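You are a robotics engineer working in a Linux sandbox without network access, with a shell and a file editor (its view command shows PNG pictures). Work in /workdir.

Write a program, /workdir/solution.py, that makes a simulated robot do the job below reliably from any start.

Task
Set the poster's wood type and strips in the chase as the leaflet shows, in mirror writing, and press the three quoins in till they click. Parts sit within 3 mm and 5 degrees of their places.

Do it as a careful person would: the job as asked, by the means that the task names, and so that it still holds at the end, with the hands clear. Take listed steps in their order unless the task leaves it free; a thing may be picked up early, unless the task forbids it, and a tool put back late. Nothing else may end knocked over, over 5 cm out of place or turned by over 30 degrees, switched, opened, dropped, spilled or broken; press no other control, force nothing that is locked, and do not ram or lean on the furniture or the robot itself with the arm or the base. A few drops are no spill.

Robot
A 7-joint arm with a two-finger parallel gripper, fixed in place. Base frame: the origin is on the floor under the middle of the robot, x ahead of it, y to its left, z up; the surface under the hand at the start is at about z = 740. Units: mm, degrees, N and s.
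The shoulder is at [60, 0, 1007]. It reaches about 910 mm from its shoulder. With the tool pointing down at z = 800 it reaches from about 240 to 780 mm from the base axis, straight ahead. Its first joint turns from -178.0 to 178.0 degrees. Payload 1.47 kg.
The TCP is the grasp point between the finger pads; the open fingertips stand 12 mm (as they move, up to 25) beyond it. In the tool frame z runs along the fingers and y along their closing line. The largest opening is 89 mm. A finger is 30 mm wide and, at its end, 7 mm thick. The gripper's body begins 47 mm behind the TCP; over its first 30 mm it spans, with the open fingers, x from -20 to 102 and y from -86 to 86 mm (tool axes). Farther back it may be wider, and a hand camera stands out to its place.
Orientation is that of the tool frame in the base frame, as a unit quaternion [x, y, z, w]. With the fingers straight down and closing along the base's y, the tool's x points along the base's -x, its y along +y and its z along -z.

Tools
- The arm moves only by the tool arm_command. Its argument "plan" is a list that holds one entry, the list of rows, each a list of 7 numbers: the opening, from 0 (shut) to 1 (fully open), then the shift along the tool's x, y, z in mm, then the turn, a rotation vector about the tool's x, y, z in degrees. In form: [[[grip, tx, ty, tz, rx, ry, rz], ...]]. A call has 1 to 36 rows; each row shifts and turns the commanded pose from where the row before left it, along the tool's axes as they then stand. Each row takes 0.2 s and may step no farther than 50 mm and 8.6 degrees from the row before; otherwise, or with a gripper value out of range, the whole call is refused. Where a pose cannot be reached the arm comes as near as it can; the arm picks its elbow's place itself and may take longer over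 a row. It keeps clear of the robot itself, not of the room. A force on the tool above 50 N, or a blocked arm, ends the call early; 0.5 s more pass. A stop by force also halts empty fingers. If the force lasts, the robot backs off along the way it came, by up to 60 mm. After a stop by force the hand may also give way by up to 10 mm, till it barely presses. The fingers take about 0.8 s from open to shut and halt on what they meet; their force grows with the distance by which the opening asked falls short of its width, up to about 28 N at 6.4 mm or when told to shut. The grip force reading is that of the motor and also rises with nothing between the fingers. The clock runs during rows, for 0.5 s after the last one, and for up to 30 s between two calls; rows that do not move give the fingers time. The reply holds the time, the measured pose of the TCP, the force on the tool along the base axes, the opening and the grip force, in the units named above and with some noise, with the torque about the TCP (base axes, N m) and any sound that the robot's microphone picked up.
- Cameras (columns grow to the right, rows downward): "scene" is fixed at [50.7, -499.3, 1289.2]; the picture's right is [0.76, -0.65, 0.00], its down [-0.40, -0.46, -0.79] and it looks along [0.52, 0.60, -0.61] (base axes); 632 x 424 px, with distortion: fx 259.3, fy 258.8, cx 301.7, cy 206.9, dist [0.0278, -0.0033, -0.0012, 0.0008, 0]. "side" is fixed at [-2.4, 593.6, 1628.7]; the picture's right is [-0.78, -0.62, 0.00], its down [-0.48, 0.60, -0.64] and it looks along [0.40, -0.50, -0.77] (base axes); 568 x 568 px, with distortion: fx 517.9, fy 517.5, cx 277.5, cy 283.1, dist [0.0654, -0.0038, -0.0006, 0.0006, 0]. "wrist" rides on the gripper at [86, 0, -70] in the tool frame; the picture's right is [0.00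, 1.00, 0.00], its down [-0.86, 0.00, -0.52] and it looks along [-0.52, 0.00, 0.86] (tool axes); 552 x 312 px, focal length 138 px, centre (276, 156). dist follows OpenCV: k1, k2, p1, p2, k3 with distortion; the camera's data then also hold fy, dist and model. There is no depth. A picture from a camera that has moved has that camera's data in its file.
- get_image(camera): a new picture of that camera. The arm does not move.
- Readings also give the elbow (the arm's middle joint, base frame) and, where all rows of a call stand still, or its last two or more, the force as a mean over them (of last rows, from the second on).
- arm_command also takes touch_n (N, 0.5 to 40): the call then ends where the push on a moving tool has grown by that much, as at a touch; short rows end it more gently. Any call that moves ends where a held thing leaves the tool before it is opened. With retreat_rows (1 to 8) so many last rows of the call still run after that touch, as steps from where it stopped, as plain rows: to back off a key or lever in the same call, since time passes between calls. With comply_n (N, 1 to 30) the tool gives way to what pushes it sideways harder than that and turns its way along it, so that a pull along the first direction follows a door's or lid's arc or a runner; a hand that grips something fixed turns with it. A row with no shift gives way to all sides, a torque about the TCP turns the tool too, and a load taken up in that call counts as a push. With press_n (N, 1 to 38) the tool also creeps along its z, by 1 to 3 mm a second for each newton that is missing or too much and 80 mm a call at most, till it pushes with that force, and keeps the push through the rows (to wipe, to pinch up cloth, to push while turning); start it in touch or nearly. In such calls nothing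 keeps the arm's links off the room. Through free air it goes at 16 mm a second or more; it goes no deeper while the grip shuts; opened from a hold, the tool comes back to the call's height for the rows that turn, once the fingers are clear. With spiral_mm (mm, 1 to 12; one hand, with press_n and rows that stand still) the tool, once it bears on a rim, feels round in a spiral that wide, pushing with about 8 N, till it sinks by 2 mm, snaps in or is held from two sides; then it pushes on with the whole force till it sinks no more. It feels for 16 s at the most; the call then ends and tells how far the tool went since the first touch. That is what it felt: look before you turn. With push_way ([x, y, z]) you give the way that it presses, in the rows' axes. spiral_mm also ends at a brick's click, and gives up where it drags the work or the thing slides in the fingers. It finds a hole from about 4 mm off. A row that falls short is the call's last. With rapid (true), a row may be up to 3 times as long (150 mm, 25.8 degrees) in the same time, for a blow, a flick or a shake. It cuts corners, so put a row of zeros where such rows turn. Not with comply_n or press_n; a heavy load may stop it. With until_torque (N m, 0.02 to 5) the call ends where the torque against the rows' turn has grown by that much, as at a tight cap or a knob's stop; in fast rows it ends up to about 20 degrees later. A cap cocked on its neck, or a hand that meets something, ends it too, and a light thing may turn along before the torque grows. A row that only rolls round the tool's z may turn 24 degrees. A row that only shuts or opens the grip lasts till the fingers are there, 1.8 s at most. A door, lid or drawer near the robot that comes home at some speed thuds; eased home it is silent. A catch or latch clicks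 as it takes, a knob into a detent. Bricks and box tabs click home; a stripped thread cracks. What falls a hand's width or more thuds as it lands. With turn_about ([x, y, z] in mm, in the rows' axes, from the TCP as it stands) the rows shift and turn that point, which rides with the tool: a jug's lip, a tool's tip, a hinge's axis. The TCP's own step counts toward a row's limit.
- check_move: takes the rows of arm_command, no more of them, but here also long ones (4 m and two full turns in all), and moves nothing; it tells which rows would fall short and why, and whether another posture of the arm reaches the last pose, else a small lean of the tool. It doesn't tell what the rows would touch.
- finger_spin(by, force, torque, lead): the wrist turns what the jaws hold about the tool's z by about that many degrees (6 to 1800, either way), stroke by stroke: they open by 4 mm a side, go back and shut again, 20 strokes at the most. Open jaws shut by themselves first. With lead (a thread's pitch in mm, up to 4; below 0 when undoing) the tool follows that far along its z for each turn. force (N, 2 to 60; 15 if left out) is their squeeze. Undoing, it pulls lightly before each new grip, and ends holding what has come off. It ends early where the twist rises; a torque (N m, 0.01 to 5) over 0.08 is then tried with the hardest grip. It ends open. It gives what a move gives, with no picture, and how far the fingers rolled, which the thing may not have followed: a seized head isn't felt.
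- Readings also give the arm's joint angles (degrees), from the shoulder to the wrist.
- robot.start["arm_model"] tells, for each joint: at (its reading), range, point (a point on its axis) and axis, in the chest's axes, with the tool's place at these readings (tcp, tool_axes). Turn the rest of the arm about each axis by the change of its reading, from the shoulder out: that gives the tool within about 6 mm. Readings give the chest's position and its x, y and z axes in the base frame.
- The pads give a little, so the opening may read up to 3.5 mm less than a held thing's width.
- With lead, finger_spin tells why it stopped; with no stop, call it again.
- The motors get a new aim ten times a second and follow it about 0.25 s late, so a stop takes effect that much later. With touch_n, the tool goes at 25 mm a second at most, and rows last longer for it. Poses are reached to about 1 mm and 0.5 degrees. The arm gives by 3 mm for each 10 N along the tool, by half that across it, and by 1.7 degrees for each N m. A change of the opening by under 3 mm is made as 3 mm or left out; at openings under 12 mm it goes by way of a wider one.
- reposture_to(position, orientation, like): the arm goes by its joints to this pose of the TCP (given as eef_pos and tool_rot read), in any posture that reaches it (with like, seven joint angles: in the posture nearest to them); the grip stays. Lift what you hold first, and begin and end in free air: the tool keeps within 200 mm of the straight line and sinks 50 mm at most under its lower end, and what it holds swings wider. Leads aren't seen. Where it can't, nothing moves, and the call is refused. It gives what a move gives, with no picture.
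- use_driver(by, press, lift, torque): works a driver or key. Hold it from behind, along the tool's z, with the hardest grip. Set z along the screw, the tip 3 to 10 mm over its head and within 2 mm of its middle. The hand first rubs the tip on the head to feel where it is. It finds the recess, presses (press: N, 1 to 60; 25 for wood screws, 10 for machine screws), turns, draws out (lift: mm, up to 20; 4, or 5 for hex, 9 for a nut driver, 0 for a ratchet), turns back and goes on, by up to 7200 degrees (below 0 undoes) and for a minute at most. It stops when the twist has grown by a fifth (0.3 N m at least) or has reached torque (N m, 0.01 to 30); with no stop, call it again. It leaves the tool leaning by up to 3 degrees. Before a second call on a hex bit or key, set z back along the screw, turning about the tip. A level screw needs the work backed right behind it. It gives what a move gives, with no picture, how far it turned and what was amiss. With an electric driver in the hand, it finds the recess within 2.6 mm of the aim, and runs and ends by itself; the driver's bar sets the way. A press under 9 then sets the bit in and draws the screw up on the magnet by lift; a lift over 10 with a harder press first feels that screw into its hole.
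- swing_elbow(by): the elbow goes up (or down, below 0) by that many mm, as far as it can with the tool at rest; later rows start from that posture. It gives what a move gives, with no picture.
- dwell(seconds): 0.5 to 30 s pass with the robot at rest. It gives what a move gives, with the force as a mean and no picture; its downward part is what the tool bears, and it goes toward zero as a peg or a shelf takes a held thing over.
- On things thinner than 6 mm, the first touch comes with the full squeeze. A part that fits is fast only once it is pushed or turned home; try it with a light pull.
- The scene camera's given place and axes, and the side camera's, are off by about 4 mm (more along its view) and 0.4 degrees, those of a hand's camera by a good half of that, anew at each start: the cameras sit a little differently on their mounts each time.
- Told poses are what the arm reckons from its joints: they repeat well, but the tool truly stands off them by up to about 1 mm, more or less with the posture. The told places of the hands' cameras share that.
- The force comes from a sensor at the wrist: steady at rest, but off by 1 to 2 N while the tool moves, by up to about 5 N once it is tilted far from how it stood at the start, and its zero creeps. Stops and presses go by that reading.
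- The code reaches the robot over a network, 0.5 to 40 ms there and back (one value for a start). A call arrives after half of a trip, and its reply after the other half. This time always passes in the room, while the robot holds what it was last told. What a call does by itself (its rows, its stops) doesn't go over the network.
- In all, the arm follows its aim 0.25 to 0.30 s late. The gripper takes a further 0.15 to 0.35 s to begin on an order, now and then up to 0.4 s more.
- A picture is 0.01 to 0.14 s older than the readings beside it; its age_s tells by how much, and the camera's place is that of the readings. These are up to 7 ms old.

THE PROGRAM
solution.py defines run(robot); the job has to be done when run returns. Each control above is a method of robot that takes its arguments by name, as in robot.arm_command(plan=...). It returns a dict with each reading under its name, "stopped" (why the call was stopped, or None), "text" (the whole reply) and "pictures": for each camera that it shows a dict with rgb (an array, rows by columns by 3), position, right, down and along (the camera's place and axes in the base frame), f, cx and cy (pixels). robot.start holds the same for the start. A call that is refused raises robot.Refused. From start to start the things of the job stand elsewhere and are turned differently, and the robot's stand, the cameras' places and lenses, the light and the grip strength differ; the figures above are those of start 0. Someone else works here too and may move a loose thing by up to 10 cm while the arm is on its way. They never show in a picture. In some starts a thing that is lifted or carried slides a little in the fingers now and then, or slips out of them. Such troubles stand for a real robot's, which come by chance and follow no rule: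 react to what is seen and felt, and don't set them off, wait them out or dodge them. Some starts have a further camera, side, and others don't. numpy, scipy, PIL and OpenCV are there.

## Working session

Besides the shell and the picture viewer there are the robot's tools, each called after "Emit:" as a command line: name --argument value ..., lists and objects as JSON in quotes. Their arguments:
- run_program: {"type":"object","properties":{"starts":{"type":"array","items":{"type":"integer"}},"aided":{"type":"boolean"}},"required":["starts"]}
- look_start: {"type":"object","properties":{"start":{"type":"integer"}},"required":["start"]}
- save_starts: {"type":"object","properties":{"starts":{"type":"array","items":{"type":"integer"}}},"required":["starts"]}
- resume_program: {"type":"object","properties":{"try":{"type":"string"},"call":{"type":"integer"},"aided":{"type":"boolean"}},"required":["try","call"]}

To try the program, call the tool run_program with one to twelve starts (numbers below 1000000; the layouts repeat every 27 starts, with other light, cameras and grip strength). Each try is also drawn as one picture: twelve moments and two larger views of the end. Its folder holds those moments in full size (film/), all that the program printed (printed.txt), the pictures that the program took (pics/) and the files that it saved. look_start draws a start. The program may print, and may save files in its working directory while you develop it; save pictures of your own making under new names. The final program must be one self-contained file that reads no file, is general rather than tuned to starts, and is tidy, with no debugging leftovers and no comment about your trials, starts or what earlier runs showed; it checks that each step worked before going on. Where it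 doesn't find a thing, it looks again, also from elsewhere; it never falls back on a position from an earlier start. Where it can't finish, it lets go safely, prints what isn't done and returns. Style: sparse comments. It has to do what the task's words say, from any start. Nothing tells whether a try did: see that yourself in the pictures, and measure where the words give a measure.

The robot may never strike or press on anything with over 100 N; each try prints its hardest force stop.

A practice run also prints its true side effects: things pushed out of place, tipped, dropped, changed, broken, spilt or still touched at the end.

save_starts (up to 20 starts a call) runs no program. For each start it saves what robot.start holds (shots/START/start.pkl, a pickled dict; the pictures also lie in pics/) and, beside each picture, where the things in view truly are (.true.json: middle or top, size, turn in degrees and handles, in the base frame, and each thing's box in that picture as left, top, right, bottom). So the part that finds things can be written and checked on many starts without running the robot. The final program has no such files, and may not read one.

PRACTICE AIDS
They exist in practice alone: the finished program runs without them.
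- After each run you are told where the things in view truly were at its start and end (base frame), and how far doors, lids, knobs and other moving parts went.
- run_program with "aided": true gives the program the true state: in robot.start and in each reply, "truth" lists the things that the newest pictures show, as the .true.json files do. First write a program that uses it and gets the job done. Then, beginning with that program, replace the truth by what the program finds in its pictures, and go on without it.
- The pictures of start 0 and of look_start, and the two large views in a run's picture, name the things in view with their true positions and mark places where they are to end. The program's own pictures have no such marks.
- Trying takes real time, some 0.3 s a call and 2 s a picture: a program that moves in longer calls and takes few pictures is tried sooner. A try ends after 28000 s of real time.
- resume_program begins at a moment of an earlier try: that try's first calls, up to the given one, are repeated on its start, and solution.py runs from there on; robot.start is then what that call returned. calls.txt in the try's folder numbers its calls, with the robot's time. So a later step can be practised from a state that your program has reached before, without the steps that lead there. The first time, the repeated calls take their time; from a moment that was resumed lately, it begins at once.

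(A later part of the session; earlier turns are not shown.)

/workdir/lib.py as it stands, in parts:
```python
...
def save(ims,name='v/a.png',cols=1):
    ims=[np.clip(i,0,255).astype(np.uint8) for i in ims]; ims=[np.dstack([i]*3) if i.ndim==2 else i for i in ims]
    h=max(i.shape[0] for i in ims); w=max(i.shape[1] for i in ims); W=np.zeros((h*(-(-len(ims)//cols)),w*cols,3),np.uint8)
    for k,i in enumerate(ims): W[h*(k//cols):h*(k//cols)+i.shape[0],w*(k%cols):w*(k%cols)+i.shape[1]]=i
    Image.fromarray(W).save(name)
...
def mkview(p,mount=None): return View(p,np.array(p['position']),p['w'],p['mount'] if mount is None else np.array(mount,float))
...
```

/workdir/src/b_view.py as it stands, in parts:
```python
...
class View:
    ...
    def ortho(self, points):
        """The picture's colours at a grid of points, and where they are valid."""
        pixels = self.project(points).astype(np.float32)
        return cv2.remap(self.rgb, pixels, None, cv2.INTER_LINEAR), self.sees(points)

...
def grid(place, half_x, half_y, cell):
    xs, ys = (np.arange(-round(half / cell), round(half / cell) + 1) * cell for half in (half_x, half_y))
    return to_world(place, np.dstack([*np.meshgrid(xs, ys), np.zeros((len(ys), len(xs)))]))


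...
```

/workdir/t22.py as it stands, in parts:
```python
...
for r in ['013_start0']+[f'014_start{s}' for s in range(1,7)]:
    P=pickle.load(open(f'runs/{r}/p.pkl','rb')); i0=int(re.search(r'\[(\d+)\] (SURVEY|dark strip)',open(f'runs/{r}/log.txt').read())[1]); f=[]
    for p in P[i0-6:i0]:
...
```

Emit:
run_program --starts '[92,93,94,95,96,83,87,88,53,107]' --aided true

```text
start 92: the program ran to its end; ended at 1078 s after 699 calls; force stops 0; side effects: none; picture: runs/028_start92/film.png
truly, at the start (base frame, mm): poster chase middle [435.0, 102.0, 750.0], turned -90.0 degrees; poster letter o block middle [665.0, 460.0, 752.0], turned 117.0 degrees; poster letter p block middle [419.0, 413.0, 756.0], turned -86.0 degrees; poster letter e block middle [419.0, 338.0, 756.0], turned 89.0 degrees; poster letter n block middle [345.0, 488.0, 756.0], turned -94.0 degrees; hare cut block middle [493.0, 488.0, 756.0], turned -93.0 degrees; poster letter s block middle [407.0, 471.0, 756.0], turned -123.0 degrees; poster letter t block middle [345.0, 413.0, 756.0], turned 89.0 degrees; poster letter u block middle [481.0, 397.0, 756.0], turned 132.0 degrees; poster letter d block middle [521.0, 333.0, 756.0], turned -35.0 degrees; poster letter i block middle [345.0, 338.0, 756.0], turned -91.0 degrees; poster letter o block middle [592.0, 389.0, 756.0], turned -160.0 degrees; long furniture strip middle [599.0, -177.0, 752.0], turned -86.0 degrees; long furniture strip middle [425.0, -187.0, 752.0], turned -86.0 degrees; dark furniture strip middle [551.0, -180.0, 752.0], turned -88.0 degrees; dark furniture strip middle [378.0, -190.0, 752.0], turned -88.0 degrees
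truly, at the end (base frame, mm): poster chase middle [436.0, 102.0, 750.0], turned -90.0 degrees; poster letter o block middle [416.0, 142.0, 757.0], turned -96.0 degrees; poster letter p block middle [476.0, 77.0, 757.0], turned -90.0 degrees; poster letter e block middle [476.0, 104.0, 757.0], turned -90.0 degrees; poster letter n block middle [476.0, 132.0, 757.0], turned -90.0 degrees; hare cut block middle [477.0, 170.0, 757.0], turned -90.0 degrees; poster letter s block middle [407.0, 471.0, 756.0], turned -123.0 degrees; poster letter t block middle [345.0, 413.0, 756.0], turned 89.0 degrees; poster letter u block middle [481.0, 397.0, 756.0], turned 132.0 degrees; poster letter d block middle [521.0, 333.0, 756.0], turned -35.0 degrees; poster letter i block middle [417.0, 172.0, 757.0], turned 83.0 degrees; poster letter o block middle [476.0, 47.0, 757.0], turned -90.0 degrees; long furniture strip middle [599.0, -177.0, 752.0], turned -86.0 degrees; long furniture strip middle [506.0, 110.0, 753.0], turned 90.0 degrees; dark furniture strip middle [551.0, -180.0, 752.0], turned -88.0 degrees; dark furniture strip middle [446.0, 202.0, 753.0], turned 0.0 degrees
stopped: the I could not be set; not set: I; not set: D; not set: U; not set: T; not set: S; not set: rule; not set: long strip; not set: dark strip; not set: short quoin; not set: short quoin; not set: long quoin; not clicked in: short quoin; not clicked in: short quoin; not clicked in: long quoin
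8 u v yaw tilt z min [  0.2 -11.   -5.8   0.    0. ] max [35.9 -0.1  0.2  0.   0. ]
done 9 clicks 0 cpu 183 {'POSTURE': 3, 'MISSED': 2, 'LOST': 15, 'SEARCH': 15, 'NUDGE': 11, 'STOP': 1, 'SLIP': 1, 'NOFEEL': 1, 'UNSEEN': 2, 'SURVEY': 4, 'FAIL': 1}

start 93: the program ran to its end; ended at 918 s after 614 calls; force stops 0; side effects: none; picture: runs/028_start93/film.png
truly, at the start (base frame, mm): poster chase middle [488.0, 75.0, 750.0], turned 180.0 degrees; poster letter o block middle [567.0, 269.0, 756.0], turned -125.0 degrees; poster letter p block middle [452.0, 444.0, 756.0], turned 123.0 degrees; poster letter e block middle [442.0, 272.0, 756.0], turned 8.0 degrees; poster letter n block middle [354.0, 428.0, 756.0], turned -175.0 degrees; hare cut block middle [530.0, 465.0, 756.0], turned 168.0 degrees; poster letter s block middle [309.0, 432.0, 756.0], turned -180.0 degrees; poster letter t block middle [344.0, 363.0, 756.0], turned 90.0 degrees; poster letter u block middle [488.0, 357.0, 756.0], turned -51.0 degrees; poster letter d block middle [498.0, 269.0, 756.0], turned -119.0 degrees; poster letter i block middle [351.0, 312.0, 756.0], turned -144.0 degrees; poster letter o block middle [550.0, 341.0, 756.0], turned -89.0 degrees; long furniture strip middle [712.0, -323.0, 748.0], turned -70.0 degrees; long furniture strip middle [433.0, -250.0, 752.0], turned 93.0 degrees; dark furniture strip middle [583.0, -230.0, 752.0], turned -102.0 degrees; dark furniture strip middle [375.0, -249.0, 752.0], turned -90.0 degrees
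truly, at the end (base frame, mm): poster chase middle [488.0, 75.0, 750.0], turned 180.0 degrees; poster letter o block middle [564.0, 83.0, 757.0], turned 180.0 degrees; poster letter p block middle [464.0, 34.0, 757.0], turned 180.0 degrees; poster letter e block middle [491.0, 34.0, 757.0], turned 180.0 degrees; poster letter n block middle [519.0, 34.0, 757.0], turned 180.0 degrees; hare cut block middle [557.0, 33.0, 757.0], turned 180.0 degrees; poster letter s block middle [432.0, 84.0, 757.0], turned 180.0 degrees; poster letter t block middle [460.0, 84.0, 757.0], turned 180.0 degrees; poster letter u block middle [489.0, 84.0, 757.0], turned 180.0 degrees; poster letter d block middle [519.0, 84.0, 757.0], turned 180.0 degrees; poster letter i block middle [541.0, 84.0, 757.0], turned 180.0 degrees; poster letter o block middle [433.0, 34.0, 757.0], turned 0.0 degrees; long furniture strip middle [499.0, 124.0, 753.0], turned 180.0 degrees; long furniture strip middle [498.0, 4.0, 753.0], turned 180.0 degrees; dark furniture strip middle [588.0, 65.0, 753.0], turned 90.0 degrees; dark furniture strip middle [409.0, 66.0, 753.0], turned 90.0 degrees
The forme is set and the three quoins have clicked.
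15 u v yaw tilt z min [-0.8 -1.1  0.2  0.   0. ] max [ 0.8  0.9  0.2  0.   0. ]
done 20 clicks 3 cpu 51 {'POSTURE': 3, 'STOP': 1, 'SLIP': 1, 'LOST': 1, 'SEARCH': 1}

start 94: the program ran to its end; ended at 1073 s after 674 calls; force stops 0; side effects: none; picture: runs/028_start94/film.png
truly, at the start (base frame, mm): poster chase middle [360.0, 421.0, 750.0], turned -139.0 degrees; poster letter o block middle [160.0, 718.0, 756.0], turned 111.0 degrees; poster letter p block middle [119.0, 542.0, 756.0], turned -38.0 degrees; poster letter e block middle [175.0, 492.0, 756.0], turned 137.0 degrees; poster letter n block middle [11.0, 510.0, 756.0], turned 132.0 degrees; hare cut block middle [146.0, 631.0, 756.0], turned 154.0 degrees; poster letter s block middle [63.0, 592.0, 756.0], turned -39.0 degrees; poster letter t block middle [70.0, 487.0, 756.0], turned 137.0 degrees; poster letter u block middle [184.0, 573.0, 756.0], turned 148.0 degrees; poster letter d block middle [225.0, 547.0, 756.0], turned -38.0 degrees; poster letter i block middle [104.0, 417.0, 756.0], turned 8.0 degrees; poster letter o block middle [257.0, 811.0, 752.0], turned -151.0 degrees; long furniture strip middle [655.0, 266.0, 752.0], turned -44.0 degrees; long furniture strip middle [532.0, 143.0, 752.0], turned -44.0 degrees; dark furniture strip middle [621.0, 232.0, 752.0], turned -46.0 degrees; dark furniture strip middle [466.0, 142.0, 752.0], turned -47.0 degrees
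truly, at the end (base frame, mm): poster chase middle [360.0, 421.0, 750.0], turned -139.0 degrees; poster letter o block middle [345.0, 355.0, 757.0], turned 41.0 degrees; poster letter p block middle [368.0, 375.0, 757.0], turned -139.0 degrees; poster letter e block middle [388.0, 392.0, 757.0], turned -139.0 degrees; poster letter n block middle [409.0, 411.0, 757.0], turned 41.0 degrees; hare cut block middle [438.0, 436.0, 757.0], turned -139.0 degrees; poster letter s block middle [311.0, 391.0, 757.0], turned -139.0 degrees; poster letter t block middle [333.0, 410.0, 757.0], turned -139.0 degrees; poster letter u block middle [354.0, 429.0, 757.0], turned -139.0 degrees; poster letter d block middle [376.0, 448.0, 757.0], turned -139.0 degrees; poster letter i block middle [393.0, 463.0, 757.0], turned 41.0 degrees; poster letter o block middle [410.0, 478.0, 757.0], turned -139.0 degrees; long furniture strip middle [335.0, 465.0, 753.0], turned 41.0 degrees; long furniture strip middle [414.0, 375.0, 753.0], turned 41.0 degrees; dark furniture strip middle [441.0, 480.0, 753.0], turned 131.0 degrees; dark furniture strip middle [306.0, 362.0, 753.0], turned 131.0 degrees
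The forme is set and the three quoins have clicked.
15 u v yaw tilt z min [-0.2 -1.7 -0.3  0.   0. ] max [ 1.4 -0.2 -0.3  0.   0. ]
done 20 clicks 3 cpu 92 {'SURVEY': 1, 'POSTURE': 9, 'LOST': 1, 'SEARCH': 1, 'NUDGE': 1}

start 95: the program ran to its end; ended at 1041 s after 652 calls; force stops 0; side effects: none; picture: runs/028_start95/film.png
truly, at the start (base frame, mm): poster chase middle [381.0, 439.0, 750.0], turned -45.0 degrees; poster letter o block middle [337.0, 757.0, 752.0], turned -140.0 degrees; poster letter p block middle [114.0, 592.0, 756.0], turned -41.0 degrees; poster letter e block middle [167.0, 539.0, 756.0], turned 134.0 degrees; poster letter n block middle [25.0, 578.0, 756.0], turned -168.0 degrees; hare cut block middle [139.0, 672.0, 756.0], turned 119.0 degrees; poster letter s block middle [60.0, 645.0, 756.0], turned -42.0 degrees; poster letter t block middle [62.0, 539.0, 756.0], turned 134.0 degrees; poster letter u block middle [204.0, 643.0, 756.0], turned -41.0 degrees; poster letter d block middle [219.0, 592.0, 756.0], turned -41.0 degrees; poster letter i block middle [116.0, 472.0, 756.0], turned 133.0 degrees; poster letter o block middle [257.0, 685.0, 756.0], turned 72.0 degrees; long furniture strip middle [700.0, 290.0, 752.0], turned -45.0 degrees; long furniture strip middle [574.0, 170.0, 752.0], turned -45.0 degrees; dark furniture strip middle [665.0, 257.0, 752.0], turned -47.0 degrees; dark furniture strip middle [539.0, 137.0, 752.0], turned -47.0 degrees
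truly, at the end (base frame, mm): poster chase middle [381.0, 440.0, 750.0], turned -45.0 degrees; poster letter o block middle [321.0, 487.0, 757.0], turned -45.0 degrees; poster letter p block middle [427.0, 451.0, 757.0], turned -45.0 degrees; poster letter e block middle [408.0, 470.0, 757.0], turned -45.0 degrees; poster letter n block middle [388.0, 490.0, 757.0], turned 135.0 degrees; hare cut block middle [361.0, 517.0, 757.0], turned -45.0 degrees; poster letter s block middle [414.0, 393.0, 757.0], turned -45.0 degrees; poster letter t block middle [394.0, 413.0, 757.0], turned -45.0 degrees; poster letter u block middle [374.0, 433.0, 757.0], turned -45.0 degrees; poster letter d block middle [353.0, 455.0, 757.0], turned -45.0 degrees; poster letter i block middle [337.0, 470.0, 757.0], turned 135.0 degrees; poster letter o block middle [448.0, 429.0, 757.0], turned 135.0 degrees; long furniture strip middle [338.0, 412.0, 753.0], turned 135.0 degrees; long furniture strip middle [423.0, 496.0, 753.0], turned 135.0 degrees; dark furniture strip middle [318.0, 518.0, 753.0], turned 45.0 degrees; dark furniture strip middle [444.0, 389.0, 753.0], turned 45.0 degrees
The forme is set and the three quoins have clicked.
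15 u v yaw tilt z min [-0.3 -1.7  0.3  0.   0. ] max [ 1.9 -0.2  0.3  0.   0. ]
done 20 clicks 3 cpu 88 {'POSTURE': 1, 'SURVEY': 1, 'NUDGE': 2}

start 96: the program ran to its end; ended at 2142 s after 1450 calls; force stops 0; side effects: none; picture: runs/028_start96/film.png
truly, at the start (base frame, mm): poster chase middle [556.0, 131.0, 750.0], turned -157.0 degrees; poster letter o block middle [675.0, 396.0, 756.0], turned -162.0 degrees; poster letter p block middle [518.0, 415.0, 756.0], turned -86.0 degrees; poster letter e block middle [543.0, 363.0, 756.0], turned 3.0 degrees; poster letter n block middle [498.0, 562.0, 752.0], turned -91.0 degrees; hare cut block middle [575.0, 509.0, 756.0], turned 93.0 degrees; poster letter s block middle [518.0, 490.0, 756.0], turned -88.0 degrees; poster letter t block middle [450.0, 310.0, 756.0], turned 99.0 degrees; poster letter u block middle [458.0, 505.0, 756.0], turned -135.0 degrees; poster letter d block middle [617.0, 345.0, 756.0], turned -172.0 degrees; poster letter i block middle [494.0, 354.0, 756.0], turned -89.0 degrees; poster letter o block middle [676.0, 332.0, 756.0], turned 159.0 degrees; long furniture strip middle [784.0, -219.0, 748.0], turned 84.0 degrees; long furniture strip middle [511.0, -183.0, 752.0], turned -86.0 degrees; dark furniture strip middle [663.0, -207.0, 752.0], turned 77.0 degrees; dark furniture strip middle [470.0, -141.0, 752.0], turned -88.0 degrees
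truly, at the end (base frame, mm): poster chase middle [556.0, 131.0, 750.0], turned -157.0 degrees; poster letter o block middle [622.0, 169.0, 757.0], turned 23.0 degrees; poster letter p block middle [550.0, 84.0, 757.0], turned -157.0 degrees; poster letter e block middle [574.0, 94.0, 757.0], turned -157.0 degrees; poster letter n block middle [600.0, 106.0, 757.0], turned -157.0 degrees; hare cut block middle [635.0, 121.0, 757.0], turned -157.0 degrees; poster letter s block middle [501.0, 117.0, 757.0], turned -157.0 degrees; poster letter t block middle [527.0, 128.0, 757.0], turned -157.0 degrees; poster letter u block middle [553.0, 139.0, 757.0], turned -157.0 degrees; poster letter d block middle [580.0, 151.0, 757.0], turned -157.0 degrees; poster letter i block middle [601.0, 160.0, 757.0], turned -157.0 degrees; poster letter o block middle [522.0, 72.0, 757.0], turned -157.0 degrees; long furniture strip middle [540.0, 194.0, 759.0], turned 22.0 degrees; long furniture strip middle [594.0, 71.0, 753.0], turned 23.0 degrees; dark furniture strip middle [652.0, 162.0, 753.0], turned 113.0 degrees; dark furniture strip middle [486.0, 90.0, 759.0], turned -67.0 degrees
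stopped: the short quoin could not be set; not set: short quoin; not set: short quoin; not set: long quoin; not clicked in: short quoin; not clicked in: short quoin; not clicked in: long quoin
15 u v yaw tilt z min [ -0.1 -15.5  -1.5   0.    0. ] max [ 1.8  0.6 -0.5  5.   6. ]
done 17 clicks 0 cpu 143 {'SHIFTED': 1, 'NUDGE': 15, 'DRAG': 2, 'LOST': 9, 'SEARCH': 9, 'SLIP': 1, 'SURVEY': 5, 'POSTURE': 1, 'RETRY': 80, 'FAIL': 1}

start 83: the program ran to its end; ended at 1017 s after 652 calls; force stops 0; side effects: none; picture: runs/028_start83/film.png
truly, at the start (base frame, mm): poster chase middle [567.0, 123.0, 750.0], turned 70.0 degrees; poster letter o block middle [761.0, 380.0, 752.0], turned -167.0 degrees; poster letter p block middle [468.0, 415.0, 756.0], turned -86.0 degrees; poster letter e block middle [468.0, 340.0, 756.0], turned 89.0 degrees; poster letter n block middle [394.0, 490.0, 756.0], turned -94.0 degrees; hare cut block middle [534.0, 497.0, 756.0], turned -36.0 degrees; poster letter s block middle [468.0, 490.0, 756.0], turned -88.0 degrees; poster letter t block middle [393.0, 389.0, 756.0], turned 26.0 degrees; poster letter u block middle [542.0, 415.0, 756.0], turned -93.0 degrees; poster letter d block middle [555.0, 328.0, 756.0], turned -119.0 degrees; poster letter i block middle [394.0, 340.0, 756.0], turned -91.0 degrees; poster letter o block middle [620.0, 440.0, 756.0], turned -91.0 degrees; long furniture strip middle [729.0, -256.0, 748.0], turned -68.0 degrees; long furniture strip middle [458.0, -185.0, 752.0], turned -88.0 degrees; dark furniture strip middle [584.0, -183.0, 752.0], turned -90.0 degrees; dark furniture strip middle [410.0, -186.0, 752.0], turned -90.0 degrees
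truly, at the end (base frame, mm): poster chase middle [567.0, 123.0, 750.0], turned 70.0 degrees; poster letter o block middle [550.0, 49.0, 757.0], turned 70.0 degrees; poster letter p block middle [537.0, 160.0, 757.0], turned 70.0 degrees; poster letter e block middle [528.0, 135.0, 757.0], turned 70.0 degrees; poster letter n block middle [518.0, 108.0, 757.0], turned -110.0 degrees; hare cut block middle [505.0, 72.0, 757.0], turned 70.0 degrees; poster letter s block middle [595.0, 172.0, 757.0], turned -110.0 degrees; poster letter t block middle [585.0, 146.0, 757.0], turned 70.0 degrees; poster letter u block middle [576.0, 119.0, 757.0], turned 70.0 degrees; poster letter d block middle [565.0, 91.0, 757.0], turned 70.0 degrees; poster letter i block middle [558.0, 70.0, 757.0], turned -110.0 degrees; poster letter o block middle [548.0, 188.0, 757.0], turned -110.0 degrees; long furniture strip middle [498.0, 137.0, 753.0], turned -110.0 degrees; long furniture strip middle [610.0, 96.0, 753.0], turned 70.0 degrees; dark furniture strip middle [586.0, 201.0, 753.0], turned -20.0 degrees; dark furniture strip middle [524.0, 32.0, 753.0], turned -20.0 degrees
The forme is set and the three quoins have clicked.
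15 u v yaw tilt z min [-0.7 -1.6  0.3  0.   0. ] max [ 1.1  0.2  0.3  0.   0. ]
done 20 clicks 3 cpu 96 {'SURVEY': 1, 'NEIGHBOUR': 1, 'POSTURE': 1}

start 87: the program ran to its end; ended at 1001 s after 657 calls; force stops 0; side effects: none; picture: runs/028_start87/film.png
truly, at the start (base frame, mm): poster chase middle [551.0, 113.0, 750.0], turned 164.0 degrees; poster letter o block middle [822.0, 394.0, 752.0], turned 28.0 degrees; poster letter p block middle [569.0, 407.0, 756.0], turned -1.0 degrees; poster letter e block middle [494.0, 367.0, 756.0], turned 115.0 degrees; poster letter n block middle [406.0, 563.0, 752.0], turned -87.0 degrees; hare cut block middle [606.0, 512.0, 756.0], turned 100.0 degrees; poster letter s block middle [506.0, 475.0, 756.0], turned 145.0 degrees; poster letter t block middle [419.0, 397.0, 756.0], turned 158.0 degrees; poster letter u block middle [617.0, 417.0, 756.0], turned 91.0 degrees; poster letter d block middle [421.0, 332.0, 756.0], turned 166.0 degrees; poster letter i block middle [438.0, 460.0, 756.0], turned 77.0 degrees; poster letter o block middle [655.0, 326.0, 756.0], turned -19.0 degrees; long furniture strip middle [860.0, -203.0, 748.0], turned -65.0 degrees; long furniture strip middle [508.0, -215.0, 752.0], turned -98.0 degrees; dark furniture strip middle [633.0, -183.0, 752.0], turned -91.0 degrees; dark furniture strip middle [459.0, -184.0, 752.0], turned -91.0 degrees
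truly, at the end (base frame, mm): poster chase middle [551.0, 113.0, 750.0], turned 164.0 degrees; poster letter o block middle [626.0, 102.0, 757.0], turned -16.0 degrees; poster letter p block middle [516.0, 81.0, 757.0], turned 164.0 degrees; poster letter e block middle [542.0, 74.0, 757.0], turned 164.0 degrees; poster letter n block middle [569.0, 66.0, 757.0], turned 164.0 degrees; hare cut block middle [606.0, 55.0, 757.0], turned 164.0 degrees; poster letter s block middle [499.0, 138.0, 757.0], turned 164.0 degrees; poster letter t block middle [526.0, 130.0, 757.0], turned 164.0 degrees; poster letter u block middle [553.0, 122.0, 757.0], turned 164.0 degrees; poster letter d block middle [582.0, 114.0, 757.0], turned 164.0 degrees; poster letter i block middle [604.0, 108.0, 757.0], turned -16.0 degrees; poster letter o block middle [487.0, 89.0, 757.0], turned -16.0 degrees; long furniture strip middle [574.0, 158.0, 753.0], turned -16.0 degrees; long furniture strip middle [541.0, 43.0, 753.0], turned -16.0 degrees; dark furniture strip middle [645.0, 77.0, 753.0], turned 74.0 degrees; dark furniture strip middle [472.0, 126.0, 753.0], turned 74.0 degrees
The forme is set and the three quoins have clicked.
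15 u v yaw tilt z min [-0.  -1.7 -0.   0.   0. ] max [ 1.7 -0.1 -0.   0.   0. ]
done 20 clicks 3 cpu 60 {'POSTURE': 2, 'LOST': 1, 'SEARCH': 1, 'NUDGE': 1, 'DRAWN': 1, 'SHORT': 2}

start 88: the program ran to its end; ended at 1512 s after 943 calls; force stops 0; side effects: none; picture: runs/028_start88/film.png
truly, at the start (base frame, mm): poster chase middle [544.0, 15.0, 750.0], turned -167.0 degrees; poster letter o block middle [636.0, 362.0, 756.0], turned 121.0 degrees; poster letter p block middle [478.0, 326.0, 756.0], turned -87.0 degrees; poster letter e block middle [488.0, 255.0, 756.0], turned 12.0 degrees; poster letter n block middle [387.0, 410.0, 756.0], turned 42.0 degrees; hare cut block middle [553.0, 400.0, 756.0], turned -93.0 degrees; poster letter s block middle [452.0, 414.0, 756.0], turned -106.0 degrees; poster letter t block middle [384.0, 337.0, 756.0], turned -9.0 degrees; poster letter u block middle [552.0, 325.0, 756.0], turned -93.0 degrees; poster letter d block middle [556.0, 271.0, 756.0], turned -85.0 degrees; poster letter i block middle [384.0, 256.0, 756.0], turned -77.0 degrees; poster letter o block middle [644.0, 253.0, 756.0], turned -167.0 degrees; long furniture strip middle [651.0, -275.0, 752.0], turned -89.0 degrees; long furniture strip middle [477.0, -275.0, 752.0], turned -89.0 degrees; dark furniture strip middle [603.0, -275.0, 752.0], turned -91.0 degrees; dark furniture strip middle [429.0, -275.0, 752.0], turned -91.0 degrees
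truly, at the end (base frame, mm): poster chase middle [544.0, 15.0, 750.0], turned -167.0 degrees; poster letter o block middle [615.0, 41.0, 757.0], turned 13.0 degrees; poster letter p block middle [530.0, -30.0, 757.0], turned -167.0 degrees; poster letter e block middle [555.0, -24.0, 757.0], turned -167.0 degrees; poster letter n block middle [583.0, -18.0, 757.0], turned 13.0 degrees; hare cut block middle [620.0, -9.0, 757.0], turned -167.0 degrees; poster letter s block middle [488.0, 12.0, 757.0], turned -167.0 degrees; poster letter t block middle [515.0, 18.0, 757.0], turned -167.0 degrees; poster letter u block middle [542.0, 24.0, 757.0], turned -167.0 degrees; poster letter d block middle [571.0, 31.0, 757.0], turned -167.0 degrees; poster letter i block middle [593.0, 36.0, 757.0], turned -167.0 degrees; poster letter o block middle [500.0, -37.0, 757.0], turned -167.0 degrees; long furniture strip middle [543.0, 65.0, 753.0], turned 13.0 degrees; long furniture strip middle [570.0, -51.0, 753.0], turned 13.0 degrees; dark furniture strip middle [644.0, 28.0, 753.0], turned -77.0 degrees; dark furniture strip middle [469.0, -13.0, 753.0], turned -77.0 degrees
The forme is set and the three quoins have clicked.
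15 u v yaw tilt z min [-0.3 -0.7 -0.2  0.   0. ] max [ 0.9  0.1 -0.2  0.   0. ]
done 20 clicks 3 cpu 314 {'POSTURE': 7, 'SURVEY': 10, 'RECHASE': 1, 'NUDGE': 5, 'LOST': 8, 'SEARCH': 8, 'MISSED': 1, 'RIVAL': 4}

start 53: the program ran to its end; ended at 1043 s after 427 calls; force stops 0; side effects: none; picture: runs/028_start53/film.png
truly, at the start (base frame, mm): poster chase middle [384.0, 448.0, 750.0], turned 45.0 degrees; poster letter o block middle [206.0, 788.0, 756.0], turned 47.0 degrees; poster letter p block middle [164.0, 649.0, 756.0], turned -39.0 degrees; poster letter e block middle [213.0, 621.0, 756.0], turned -98.0 degrees; poster letter n block middle [59.0, 647.0, 756.0], turned -47.0 degrees; hare cut block middle [160.0, 755.0, 756.0], turned -46.0 degrees; poster letter s block middle [109.0, 701.0, 756.0], turned -41.0 degrees; poster letter t block middle [153.0, 575.0, 756.0], turned -157.0 degrees; poster letter u block middle [215.0, 703.0, 756.0], turned -46.0 degrees; poster letter d block middle [269.0, 652.0, 756.0], turned -39.0 degrees; poster letter i block middle [133.0, 529.0, 756.0], turned -148.0 degrees; poster letter o block middle [327.0, 716.0, 756.0], turned 43.0 degrees; long furniture strip middle [680.0, 378.0, 752.0], turned -44.0 degrees; long furniture strip middle [557.0, 255.0, 752.0], turned -44.0 degrees; dark furniture strip middle [646.0, 344.0, 752.0], turned -46.0 degrees; dark furniture strip middle [523.0, 221.0, 752.0], turned -46.0 degrees
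truly, at the end (base frame, mm): poster chase middle [384.0, 448.0, 750.0], turned 45.0 degrees; poster letter o block middle [206.0, 788.0, 756.0], turned 47.0 degrees; poster letter p block middle [164.0, 649.0, 756.0], turned -39.0 degrees; poster letter e block middle [213.0, 621.0, 756.0], turned -98.0 degrees; poster letter n block middle [59.0, 647.0, 756.0], turned -47.0 degrees; hare cut block middle [361.0, 616.0, 752.0], turned 45.0 degrees; poster letter s block middle [109.0, 701.0, 756.0], turned -41.0 degrees; poster letter t block middle [153.0, 575.0, 756.0], turned -157.0 degrees; poster letter u block middle [215.0, 703.0, 756.0], turned -46.0 degrees; poster letter d block middle [269.0, 652.0, 756.0], turned -39.0 degrees; poster letter i block middle [133.0, 529.0, 756.0], turned -148.0 degrees; poster letter o block middle [327.0, 716.0, 756.0], turned 43.0 degrees; long furniture strip middle [680.0, 378.0, 752.0], turned -44.0 degrees; long furniture strip middle [329.0, 491.0, 753.0], turned 45.0 degrees; dark furniture strip middle [307.0, 384.0, 753.0], turned 135.0 degrees; dark furniture strip middle [523.0, 221.0, 752.0], turned -46.0 degrees
stopped: the hare could not be set; not set: hare; not set: N; not set: E; not set: P; not set: O; not set: reglet; not set: O; not set: I; not set: D; not set: U; not set: T; not set: S; not set: rule; not set: long strip; not set: dark strip; not set: short quoin; not set: short quoin; not set: long quoin; not clicked in: short quoin; not clicked in: short quoin; not clicked in: long quoin
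2 u v yaw tilt z min [ 0.6 -1.7  0.3  0.   0. ] max [ 2.  -1.1  0.3  0.   0. ]
done 2 clicks 0 cpu 417 {'RECHASE': 1, 'SURVEY': 12, 'POSTURE': 1, 'FAIL': 1}

start 107: the program ran to its end; ended at 1087 s after 452 calls; force stops 0; side effects: none; picture: runs/028_start107/film.png
truly, at the start (base frame, mm): poster chase middle [384.0, 448.0, 750.0], turned 45.0 degrees; poster letter o block middle [206.0, 788.0, 756.0], turned 47.0 degrees; poster letter p block middle [164.0, 649.0, 756.0], turned -39.0 degrees; poster letter e block middle [213.0, 621.0, 756.0], turned -98.0 degrees; poster letter n block middle [59.0, 647.0, 756.0], turned -47.0 degrees; hare cut block middle [160.0, 755.0, 756.0], turned -46.0 degrees; poster letter s block middle [109.0, 701.0, 756.0], turned -41.0 degrees; poster letter t block middle [153.0, 575.0, 756.0], turned -157.0 degrees; poster letter u block middle [215.0, 703.0, 756.0], turned -46.0 degrees; poster letter d block middle [269.0, 652.0, 756.0], turned -39.0 degrees; poster letter i block middle [133.0, 529.0, 756.0], turned -148.0 degrees; poster letter o block middle [327.0, 716.0, 756.0], turned 43.0 degrees; long furniture strip middle [680.0, 378.0, 752.0], turned -44.0 degrees; long furniture strip middle [557.0, 255.0, 752.0], turned -44.0 degrees; dark furniture strip middle [646.0, 344.0, 752.0], turned -46.0 degrees; dark furniture strip middle [523.0, 221.0, 752.0], turned -46.0 degrees
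truly, at the end (base frame, mm): poster chase middle [384.0, 448.0, 750.0], turned 45.0 degrees; poster letter o block middle [206.0, 788.0, 756.0], turned 47.0 degrees; poster letter p block middle [164.0, 649.0, 756.0], turned -39.0 degrees; poster letter e block middle [213.0, 621.0, 756.0], turned -98.0 degrees; poster letter n block middle [59.0, 647.0, 756.0], turned -47.0 degrees; hare cut block middle [157.0, 755.0, 756.0], turned -44.0 degrees; poster letter s block middle [109.0, 701.0, 756.0], turned -41.0 degrees; poster letter t block middle [153.0, 575.0, 756.0], turned -157.0 degrees; poster letter u block middle [215.0, 703.0, 756.0], turned -46.0 degrees; poster letter d block middle [269.0, 652.0, 756.0], turned -39.0 degrees; poster letter i block middle [133.0, 529.0, 756.0], turned -148.0 degrees; poster letter o block middle [327.0, 716.0, 756.0], turned 43.0 degrees; long furniture strip middle [680.0, 378.0, 752.0], turned -44.0 degrees; long furniture strip middle [328.0, 491.0, 753.0], turned 45.0 degrees; dark furniture strip middle [307.0, 384.0, 753.0], turned 135.0 degrees; dark furniture strip middle [523.0, 221.0, 752.0], turned -46.0 degrees
stopped: the hare could not be set; not set: hare; not set: N; not set: E; not set: P; not set: O; not set: reglet; not set: O; not set: I; not set: D; not set: U; not set: T; not set: S; not set: rule; not set: long strip; not set: dark strip; not set: short quoin; not set: short quoin; not set: long quoin; not clicked in: short quoin; not clicked in: short quoin; not clicked in: long quoin
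2 u v yaw tilt z min [ 0.6 -1.5  0.2  0.   0. ] max [ 1.4 -0.4  0.2  0.   0. ]
done 2 clicks 0 cpu 455 {'POSTURE': 3, 'NUDGE': 1, 'SURVEY': 14, 'FAIL': 1}
```

```bash
cd /workdir; cut -c1-150 runs/028_start107/log.txt | sed 's/  */ /g' | sed -n '3p;22,45p'; echo; grep -n "reglet" runs/028_start92/log.txt | head -3; awk '/\] reglet/{f=1} f' runs/028_start92/log.txt | cut -c1-130 | sed 's/  */ /g' | sed -n '1,75p'
```

```text
[7|21] leaflet [ 530.6 619.8 740.1 43. ]
[24|97] feel [ 1.4 -1.3 -0.1 0.8] 2
[25|100] set long strip [ 1.5 0. 0.2] 1.00
[25|100] hare [ 161.7 753.7 744.1 313. ]
[27|104] seen hare [ 161.5 755.3 744.1 314.7] 0.92 0.95 [-0.3 1.6 0. 1.6]
[36|122] SURVEY 9 missing [] dark strip:0.79
[36|122] hare [ 161.5 755.3 744.1 314.7]
[38|126] seen hare [ 161.7 755.3 744.1 314.9] 0.91 0.94 [ 0.2 0. 0. 0.2]
[47|144] SURVEY 9 missing [] dark strip:0.79
[47|144] hare [ 161.7 755.3 744.1 314.9]
[49|148] seen hare [ 161.8 754.6 744.1 314.4] 0.90 0.95 [ 0.1 -0.7 0. -0.5]
[58|166] SURVEY 9 missing [] dark strip:0.79
[58|166] hare [ 161.8 754.6 744.1 314.4]
[60|170] seen hare [ 161.5 755.5 744.1 314.8] 0.91 0.95 [-0.2 0.9 0. 0.4]
[67|186] POSTURE [92.6, -4.1, -69.8, 124.7, -4.5, 56.8, 3.6] [25.2, -1.2, -3.3, 124.5, 0.0, 56.8, 0.2] [ 0.5 0.3 0.7 -0.2 -0.1 0. ]
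[69|190] SURVEY 9 missing [] dark strip:0.79
[69|190] hare [ 161.5 755.5 744.1 314.8]
[71|194] seen hare [ 161.6 755.3 744.1 314.7] 0.90 0.95 [ 0. -0.2 0. -0.1]
[80|212] SURVEY 9 missing [] dark strip:0.79
[80|212] hare [ 161.6 755.3 744.1 314.7]
[82|216] seen hare [ 161.6 755.3 744.1 314.7] 0.90 0.94 [ 0. 0. 0. 0.1]
[91|234] SURVEY 9 missing [] dark strip:0.79
[91|234] hare [ 161.6 755.3 744.1 314.7]
[93|238] seen hare [ 161.2 755.2 744.1 314.9] 0.90 0.93 [-0.4 -0.1 0. 0.2]
[93|238] z O 2.30 4 0.91

74:[47|240] reglet [ 508.6 -183.5  743.4   93.3]
75:[49|244]   seen reglet [ 508.8 -182.1  743.4   93.6] 0.92 1.00 [ 0.2  1.4  0.   0.2]
81:[51|267]   set reglet [ 6.9  6.6 -0.3] 1.00
[47|240] reglet [ 508.6 -183.5 743.4 93.3]
[49|244] seen reglet [ 508.8 -182.1 743.4 93.6] 0.92 1.00 [ 0.2 1.4 0. 0.2]
[49|247] grip 180 0.00 (0, 0) 10 13.50 w 8.00 [-0. 0.3 -0.6 -0.1 0.2 -0. ]
[50|250] hand [ 0. -0.1] 0.20 1.00 8.00
[50|252] stage 0.00 8.00
[50|259] feel [-0.3 -0.5 -0. 1.8] 2
[50|263] feel [-0.2 -0.6 -0. 1. ] 2
[51|267] set reglet [ 6.9 6.6 -0.3] 1.00
[51|268] NUDGE 180
[51|272] feel [-4.9 -1.3 0.2 1.7] 2
[52|275] set reglet [ 6. 6.5 -0.6] 0.95
[52|276] NUDGE 180
[52|280] feel [-5.3 -1.1 0.3 1.5] 2
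[53|283] set reglet [ 0.3 6.7 -0.1] 1.00
[53|283] O [ 664.8 458.6 743.4 117. ]
[55|287] seen O [ 664.7 460.6 739.4 116.7] 0.86 1.00 [-0.1 2. -4. -0.3]
[55|287] seen D [ 664.8 460.3 739.4 116.6] 0.74 0.55 [-0. 1.7 -4. -0.4]
[55|287] rest [ 592.2 210.2 743.4 15. ] 0.06
[55|290] grip 270 0.00 (10, 0) 10 13.50 w 32.00 [ 0.1 0.3 -0.1 0.3 0.1 -0.1]
[55|294] down [ 0. 0. -1.5 0. 0. 0. ]
[55|296] O [ 592.2 210.2 743.4 15. ]
[57|300] seen O [ 592.8 211. 739.4 15. ] 0.81 0.96 [ 0.7 0.9 -4. 0. ]
[57|300] seen D [ 593.3 211.1 739.4 194.5] 0.69 0.59 [ 1.2 1. -4. 179.5]
[57|303] grip 0 0.00 (0, 0) 10 13.50 w 42.00 [ 0.1 -0. 0.3 -0.1 -0.2 0. ]
[58|306] hand [-0. 0.4] -0.20 1.00 42.00
[58|308] stage 0.07 42.00
[58|315] feel [-0.7 -0.4 0.3 1.2] 2
[58|319] feel [ 4.5 -0.8 0. 1.2] 2
[59|323] set O [ 5.5 -7.5 -23.2] 0.98
[59|324] NUDGE 90
[59|329] feel [ 7. 0.2 -0.2 1. ] 2
[60|332] set O [ 4.2 2.1 -21.8] 0.98
[60|333] NUDGE 90
[60|336] feel [ 7.4 -0.4 -0.4 1.4] 1
[61|340] set O [ 4.1 2.3 -22.2] 0.97
[61|341] NUDGE 90
[61|345] feel [ 8. -0.2 -0.3 0.9] 2
[62|348] set O [ 4.1 2.1 -21.5] 0.99
[62|348] I [ 344.1 338.5 743.4 89.2]
[64|352] seen I [ 344.4 338.7 743.4 89.1] 0.94 1.00 [ 0.2 0.1 0. -0. ]
[64|352] seen T [ 344.5 338.7 743.4 89.1] 0.73 0.66 [ 0.4 0.1 0. -0.1]
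[64|355] grip 0 0.00 (0, 0) 10 13.50 w 42.00 [-0.1 0.5 -0.1 0.2 -0.2 -0. ]
[65|358] hand [-0.3 -2.5] -1.20 1.00 42.00
[65|360] stage 0.00 42.00
[65|367] feel [-5.7 0.4 1. 1.7] 2
[65|370] feel [-0.1 -0. -0.1 2. ] 1
[66|374] set I [12.9 -6.2 -8.8] 1.00
[66|375] NUDGE 180
[66|380] feel [-2.5 -1.1 0.1 1.1] 2
[67|383] set I [-2.4 -7.9 7.9] 0.88
[67|384] NUDGE 90
[67|388] feel [-5. -0.2 -0.2 1.6] 2
[68|391] set I [-2.2 -7. 8.1] 0.88
[68|392] NUDGE 90
[68|396] feel [-2.1 -0.1 0.1 1. ] 2
[69|399] set I [-2.4 -4.7 8.6] 0.88
[69|399] I [ 422.5 157.6 744.4 278.4]
[71|403] z I 9.80 5 0.85
[71|403] seen I [ 421.7 155.5 754.2 88.9] 0.82 0.85 [ -0.8 -2.1 9.8 -189.5]
[71|406] grip 180 0.00 (0, 0) 10 4.80 w 0.00 [-0.3 -0.6 -0.6 -0. -0.1 0.1]
[71|406] MISSED
[71|408] LOST I
[72|411] SEARCH 1 [(array([ 408.2, 154. , 743.4, 90. ]), np.float64(0.84))]
[72|411] I [ 408.2 154. 743.4 90. ]
[73|415] POSTURE [-37.2, -2.8, 60.3, 124.9, 2.9, 56.4, -2.3] [3.1, -1.4, 20.5, 124.7, 0.6, 56.6, -0.4] [ 0.5 -0.9 0.6 -0.2 -0.1
[74|417] seen I [ 408.8 154.2 744.4 87.9] 0.85 0.88 [ 0.5 0.2 1. -2.1]
[75|419] set I [ 1.6 -18.7 -2.4] 0.88
[75|420] NUDGE 90
[75|424] feel [-8. -0.6 0.1 1.4] 2
[76|427] set I [ 1.9 -8.4 -0.5] 1.00
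[76|428] NUDGE 90
[76|432] feel [-8.4 -0.7 -0. 0.9] 2
[77|435] set I [ 1.7 -8. -0.5] 0.88
[77|436] NUDGE 90
[77|440] feel [-7.8 -0.2 0.1 1.5] 2
```

```bash
cd /workdir && awk '/\] rule/{f=1} f' runs/028_start96/log.txt | cut -c1-140 | sed 's/  */ /g' | sed -n '1,100p'
```

```text
[76|444] rule [ 554.8 -181.5 743.3 93.3]
[78|448] seen rule [ 554.8 -180.8 743.3 92.8] 0.93 0.95 [-0. 0.6 0. -0.5]
[78|451] grip 180 0.00 (0, 0) 10 13.50 w 10.00 [ 0.8 -0.3 -0.1 0.2 -0.2 -0.1]
[79|454] hand [ 0.3 0.2] 0.00 1.00 10.00
[79|456] stage 0.00 10.00
[79|463] feel [-0.8 -0.6 -0.2 0.9] 2
[79|467] feel [-0.3 -1. 0.1 0.8] 2
[80|471] set rule [ 1.8 8.9 -0.2] 1.00
[80|471] long strip [ 783.2 -218.1 743.3 84.4]
[82|475] seen long strip [ 784.2 -219.2 739.3 84.4] 0.96 1.00 [ 0.9 -1.1 -4. 0. ]
[82|475] seen dark strip [ 787.3 -205.1 739.3 84.5] 0.67 0.90 [ 4. 13. -4. 0.]
[82|475] rest [ 652. 10.9 743.3 15. ] 0.12
[82|478] grip 0 32.40 (0, -8) 10 11.82 w 16.60 [ 0.8 -0.1 0.7 -0.1 -0. -0.2]
[82|482] down [ 0. 0. -3.6 0. 0. 0. ]
[82|484] long strip [ 652. 10.9 743.3 15. ]
[84|488] seen long strip [ 653.9 13.4 739.3 15.4] 0.95 1.00 [ 1.9 2.5 -4. 0.4]
[84|488] z dark strip 18.80 0 0.98
[84|488] seen dark strip [ 664.2 15.7 758. 15.3] 0.79 0.98 [ 12.3 4.8 14.8 0.3]
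[84|491] grip 0 0.00 (0, 0) 10 13.50 w 16.60 [ 0.8 -0.6 -0.1 -0. 0. 0.2]
[85|494] hand [-1.1 0.2] 0.00 1.00 16.60
[85|496] stage 1.28 16.60
[85|503] feel [ 0.6 -0.8 -0. 0.7] 2
[85|507] feel [ 5.9 -1.1 -0.2 1.1] 2
[86|511] set long strip [ 14. 5.1 0.4] 1.00
[86|512] NUDGE 180
[86|516] feel [-6.8 -0.6 0.1 0.7] 2
[87|519] set long strip [ 12. 5. 0.2] 1.00
[87|520] NUDGE 180
[87|524] feel [-6.9 -0.7 -0.2 0.7] 2
[88|527] set long strip [ 12.5 4.9 0.1] 1.00
[88|528] NUDGE 180
[88|532] feel [-6.6 -0.7 -0.1 0.9] 2
[89|535] set long strip [ 12.5 4.8 0. ] 1.00
[89|535] long strip [ 537.1 170.5 744.3 203.4]
[91|539] z long strip 10.50 5 0.97
[91|539] seen long strip [ 548.3 175.2 754.8 23.4] 0.90 0.97 [ 11.2 4.7 10.5 -180. ]
[91|541] DRAG [-11.9 27.5 0. 0. ] [ 549.9 171.5 795.4 19.3 0. 0. ] [ 0. 0. -0.7 0. 0. 0. ] [-0.6 -0.4 1.2]
[91|542] pressing [-2. -1. 4.7]
[91|543] dragged [-11.9 27.5 0. 0. 0. 0. ] [-0.6 -0.4 1.1]
[91|544] long strip [ 536.4 202.7 754.8 203.4]
[93|549] LOST long strip
[94|552] SEARCH 1 [(array([ 543.8, 184.4, 743.3, 13.3]), np.float64(0.9))]
[94|552] long strip [ 543.8 184.4 743.3 13.3]
[96|556] z long strip 10.20 5 0.99
[96|556] seen long strip [ 544. 185.1 754.5 12.5] 0.88 0.99 [ 0.2 0.6 11.2 -0.9]
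[96|558] DRAG [-29.3 -6.5 0. 0. ] [ 547.9 185.9 795.1 20.9 0. 0. ] [ 0. 0. -0.4 0. 0. 0. ] [-0.2 -0.4 1.6]
[96|559] pressing [-1.5 -0.8 5. ]
[96|560] dragged [-29.3 -6.5 0. 0. 0. 0. ] [ 1.4 -0.1 4.2]
[96|561] long strip [ 514.7 178.6 754.5 12.5]
[98|565] z long strip 9.70 5 1.00
[98|565] seen long strip [ 515.6 177.6 754. 14.9] 0.92 1.00 [ 0.9 -1. -0.5 2.5]
[98|568] grip 0 -32.40 (0, 0) 5 4.80 w 16.60 [ 0.1 -0.6 0.8 0.4 -0. 0. ]
[99|571] hand [ 0.3 0.3] -0.10 1.00 16.60
[99|573] stage 4.28 16.60
[99|577] SLIP 0.00 [ 506.6 175.6 790. 23.4 0. 0. ]
[99|577] LOST long strip
[102|584] SEARCH 3 [(array([ 527.2, 187.1, 765.3, 24.4]), np.float64(0.81))]
[102|584] long strip [ 527.2 187.1 765.3 24.4]
[104|588] LOST long strip
[107|595] SEARCH 3 [(array([ 588.4, 81.4, 765.3, 24.4]), np.float64(0.71))]
[120|621] SURVEY 13 missing []
[120|621] long strip [ 542. 184.8 743.3 24.4]
[122|625] z long strip 6.60 5 1.00
[122|625] seen long strip [ 535.4 191.3 750.9 24.1] 0.91 1.00 [-6.6 6.5 7.6 -0.3]
[122|628] grip 0 0.00 (0, 0) 10 4.80 w 17.00 [ 0.1 0. 0.5 0.1 0.2 -0. ]
[123|631] hand [ 1.6 -0.1] -0.00 1.00 16.60
[123|633] stage 1.07 16.60
[123|640] feel [ 0.4 1.3 1.8 1.3] 2
[123|644] feel [-6.1 0.3 2. 0.6] 2
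[124|648] set long strip [ 7.9 5.7 -0.3] 1.00
[124|649] NUDGE 180
[124|654] feel [ 1.2 -1.2 -0.2 0.8] 2
[125|657] set long strip [ 7.9 5.7 -0.2] 1.00
[125|658] NUDGE 180
[125|663] feel [ 0.9 -1.4 -0. 0.8] 2
[126|666] set long strip [ 8.2 5.9 0.1] 1.00
[126|667] NUDGE 180
[126|672] feel [ 1.1 -1.5 -0.2 0.7] 2
[127|675] set long strip [ 8. 5.8 0. ] 1.00
[127|675] long strip [ 541.7 171.4 744.3 203.3]
[129|679] LOST long strip
[132|686] SEARCH 3 [(array([ 589. , 80.1, 765.3, 24.4]), np.float64(0.73))]
[132|686] long strip [ 589. 80.1 765.3 24.4]
[134|690] z long strip 14.90 5 0.67
[134|690] seen long strip [ 605.1 78. 759.1 23.6] 0.73 0.67 [16.1 -2.1 -6.1 -0.9]
[134|690] LOST long strip
[137|697] SEARCH 3 []
[146|715] SURVEY 9 missing ['long strip']
[159|741] SURVEY 13 missing []
[159|741] long strip [ 547.4 187.3 743.3 24.4]
[161|745] z long strip 6.30 5 1.00
[161|745] seen long strip [ 540.6 193. 750.6 23.6] 0.88 1.00 [-6.8 5.7 7.3 -0.9]
[161|748] grip 0 0.00 (0, 0) 10 4.80 w 16.60 [ 0.1 0.3 -0.3 0.1 0.2 -0. ]
[162|751] hand [-1.3 0.1] 0.10 1.00 16.60
[162|753] stage 0.00 16.60
[162|761] feel [ 1. -0.5 1.7 1.3] 3
[162|765] feel [-6.3 0.5 1.5 1.2] 2
[163|769] set long strip [ 7.2 5.9 0.2] 1.00
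[163|770] NUDGE 180
[163|775] feel [ 0.6 -1.4 0. 1.1] 2
```

```bash
cd /workdir && for k in reglet rule; do grep -h " set $k" runs/02[248]*/log.txt | sed 's/.*set [a-z]* //; s/[][]//g' | awk '{printf "%s,%s ", $1, $2}'; echo; done; cat > z_.py <<'E'
# ortho crops of the chase: python z_.py cols run:i,j
from lib import *
ims=[]
for a in sys.argv[2:]:
    r,idx=a.split(':'); P=pickle.load(open(f'runs/{r}/p.pkl','rb'))
    for i in idx.split(','):
        p=P[int(i)]; v=mkview(p); c,ok=v.ortho(grid(p['chase']+[0,0,2,0],130,100,0.6)); c=np.ascontiguousarray(c[::-1]*1.2); cv2.putText(c,r[9:]+':'+i,(3,14),0,.5,(0,255,255)); ims.append(c)
save(ims,cols=int(sys.argv[1]))
E
python z_.py 3 028_start92:52,57,58,61 028_start96:79,84,85,88,92
```

```text
2.9,-2.7 2.2,-1.3 2.4,-1.6 2.6,-2.1 0.,-1.9 3.4,-2.3 0.,-1.1 2.1,-1.1 2.3,-1.2 1.8,-1.5 1.8,-1.6 2.2,-1.6 1.8,-3. 3.3,-2.1 3.7,-2.2 1.6,-2.3 3.3,-1.8 1.8,-1.4 2.7,-1.8 2.8,-1.7 6.9,6.6 6.,6.5 0.3,6.7 2.7,-1.5 3.7,-1.9 1.9,-0.3 2.,-1.4 
4.3,-2.2 3.6,-2.3 5.,-1.7 4.6,-1.6 2.5,-1.6 5.,-2. 3.7,-1.7 3.8,-2.1 0.,-1.9 5.4,-2.6 3.7,-2.7 -0.,-1.7 2.8,-1.8 4.8,-1.6 0.9,-1.9 4.5,-1.3 3.1,-1.4 2.2,-1.5 3.8,-1.5 2.6,-1.9 4.7,-2. 3.1,-2.1 4.6,-1.3 0.9,-1.8 1.9,-1.9 3.7,-1.6 1.8,-1.4 4.3,-2.1 1.1,-1.3 4.6,-1.8 4.5,-1.6 3.5,-1.8 3.3,-1.7 3.5,-1.7 4.4,-1.3 3.3,-1.3 1.8,8.9 
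```

View /workdir/v/a.png

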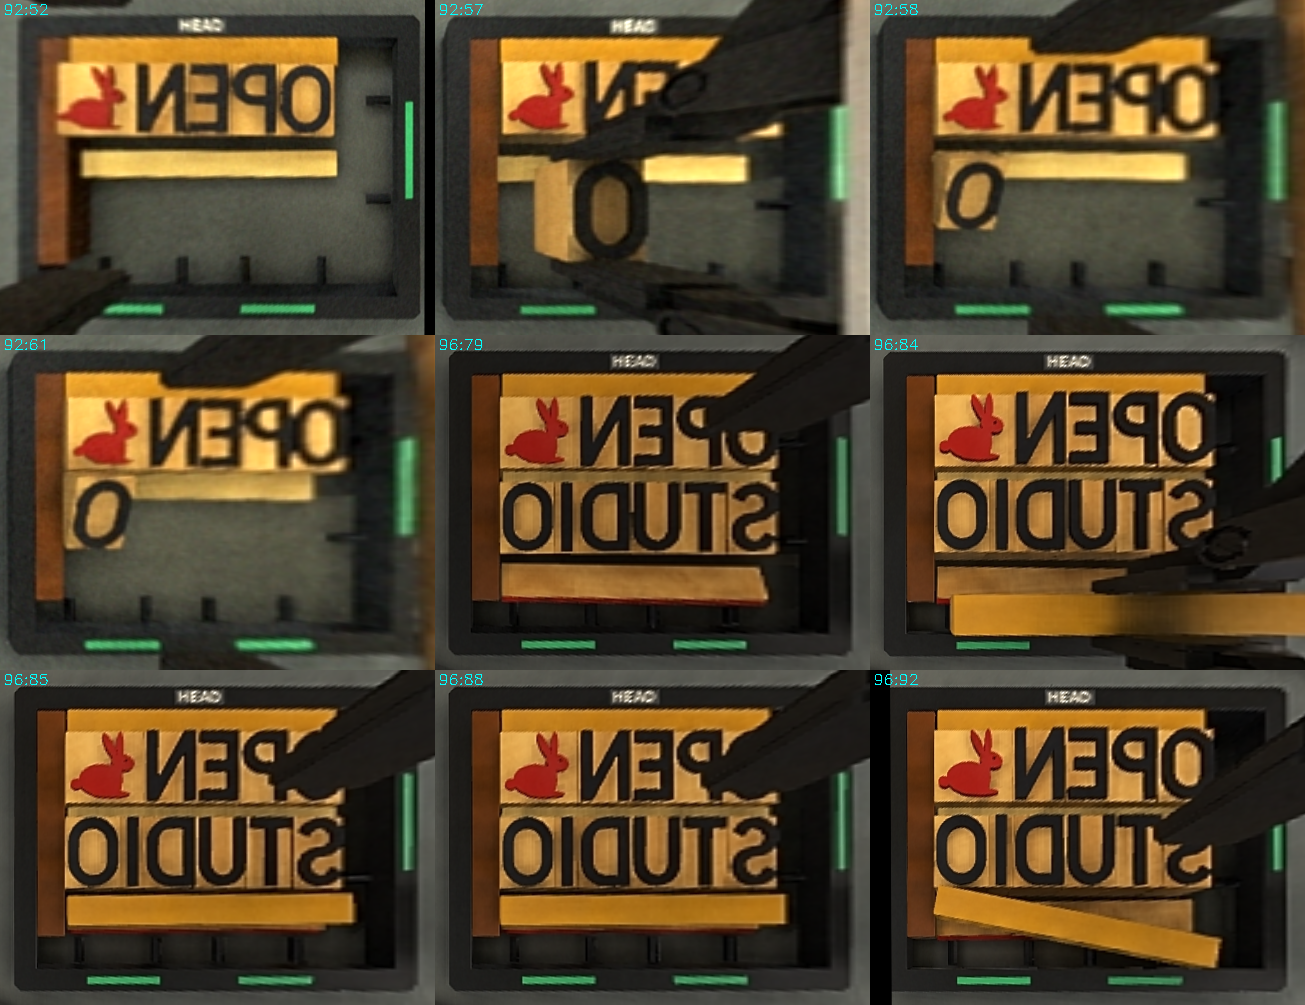

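```bash
cd /workdir; sed -n 464,472p runs/028_start96/calls.txt; cat > solution.py <<'E'
import numpy as np
from PIL import Image
def run(robot):
    ims = []
    def shot(r):
        print(r["eef_pos"], r["wrist_force"], r["gripper_width"], r.get("heard"))
        ims.append(robot.get_image(camera="wrist")["pictures"]["wrist"]["rgb"][110:250, 156:396])
    shot(robot.start)
    g = 17 / 88.8
    shot(robot.arm_command(plan=[[[g, 0, 0, 0, 0, 0, 0]]]))
    shot(robot.arm_command(plan=[[[g, 0, 0, -11, 0, 0, 0]] * 2]))
    shot(robot.arm_command(plan=[[[1, 0, 0, -20, 0, 0, 0]] * 2]))
    Image.fromarray(np.vstack([np.hstack(ims[:2]), np.hstack(ims[2:])])).resize((1200, 700), Image.BICUBIC).save("rel.png")
E
```

```text
464 712.8 s arm_command
465 716.6 s arm_command
466 717.3 s arm_command
467 718.1 s arm_command
468 719.2 s arm_command
469 720.1 s arm_command
470 721.8 s arm_command
471 721.8 s get_image
472 724.9 s arm_command
```

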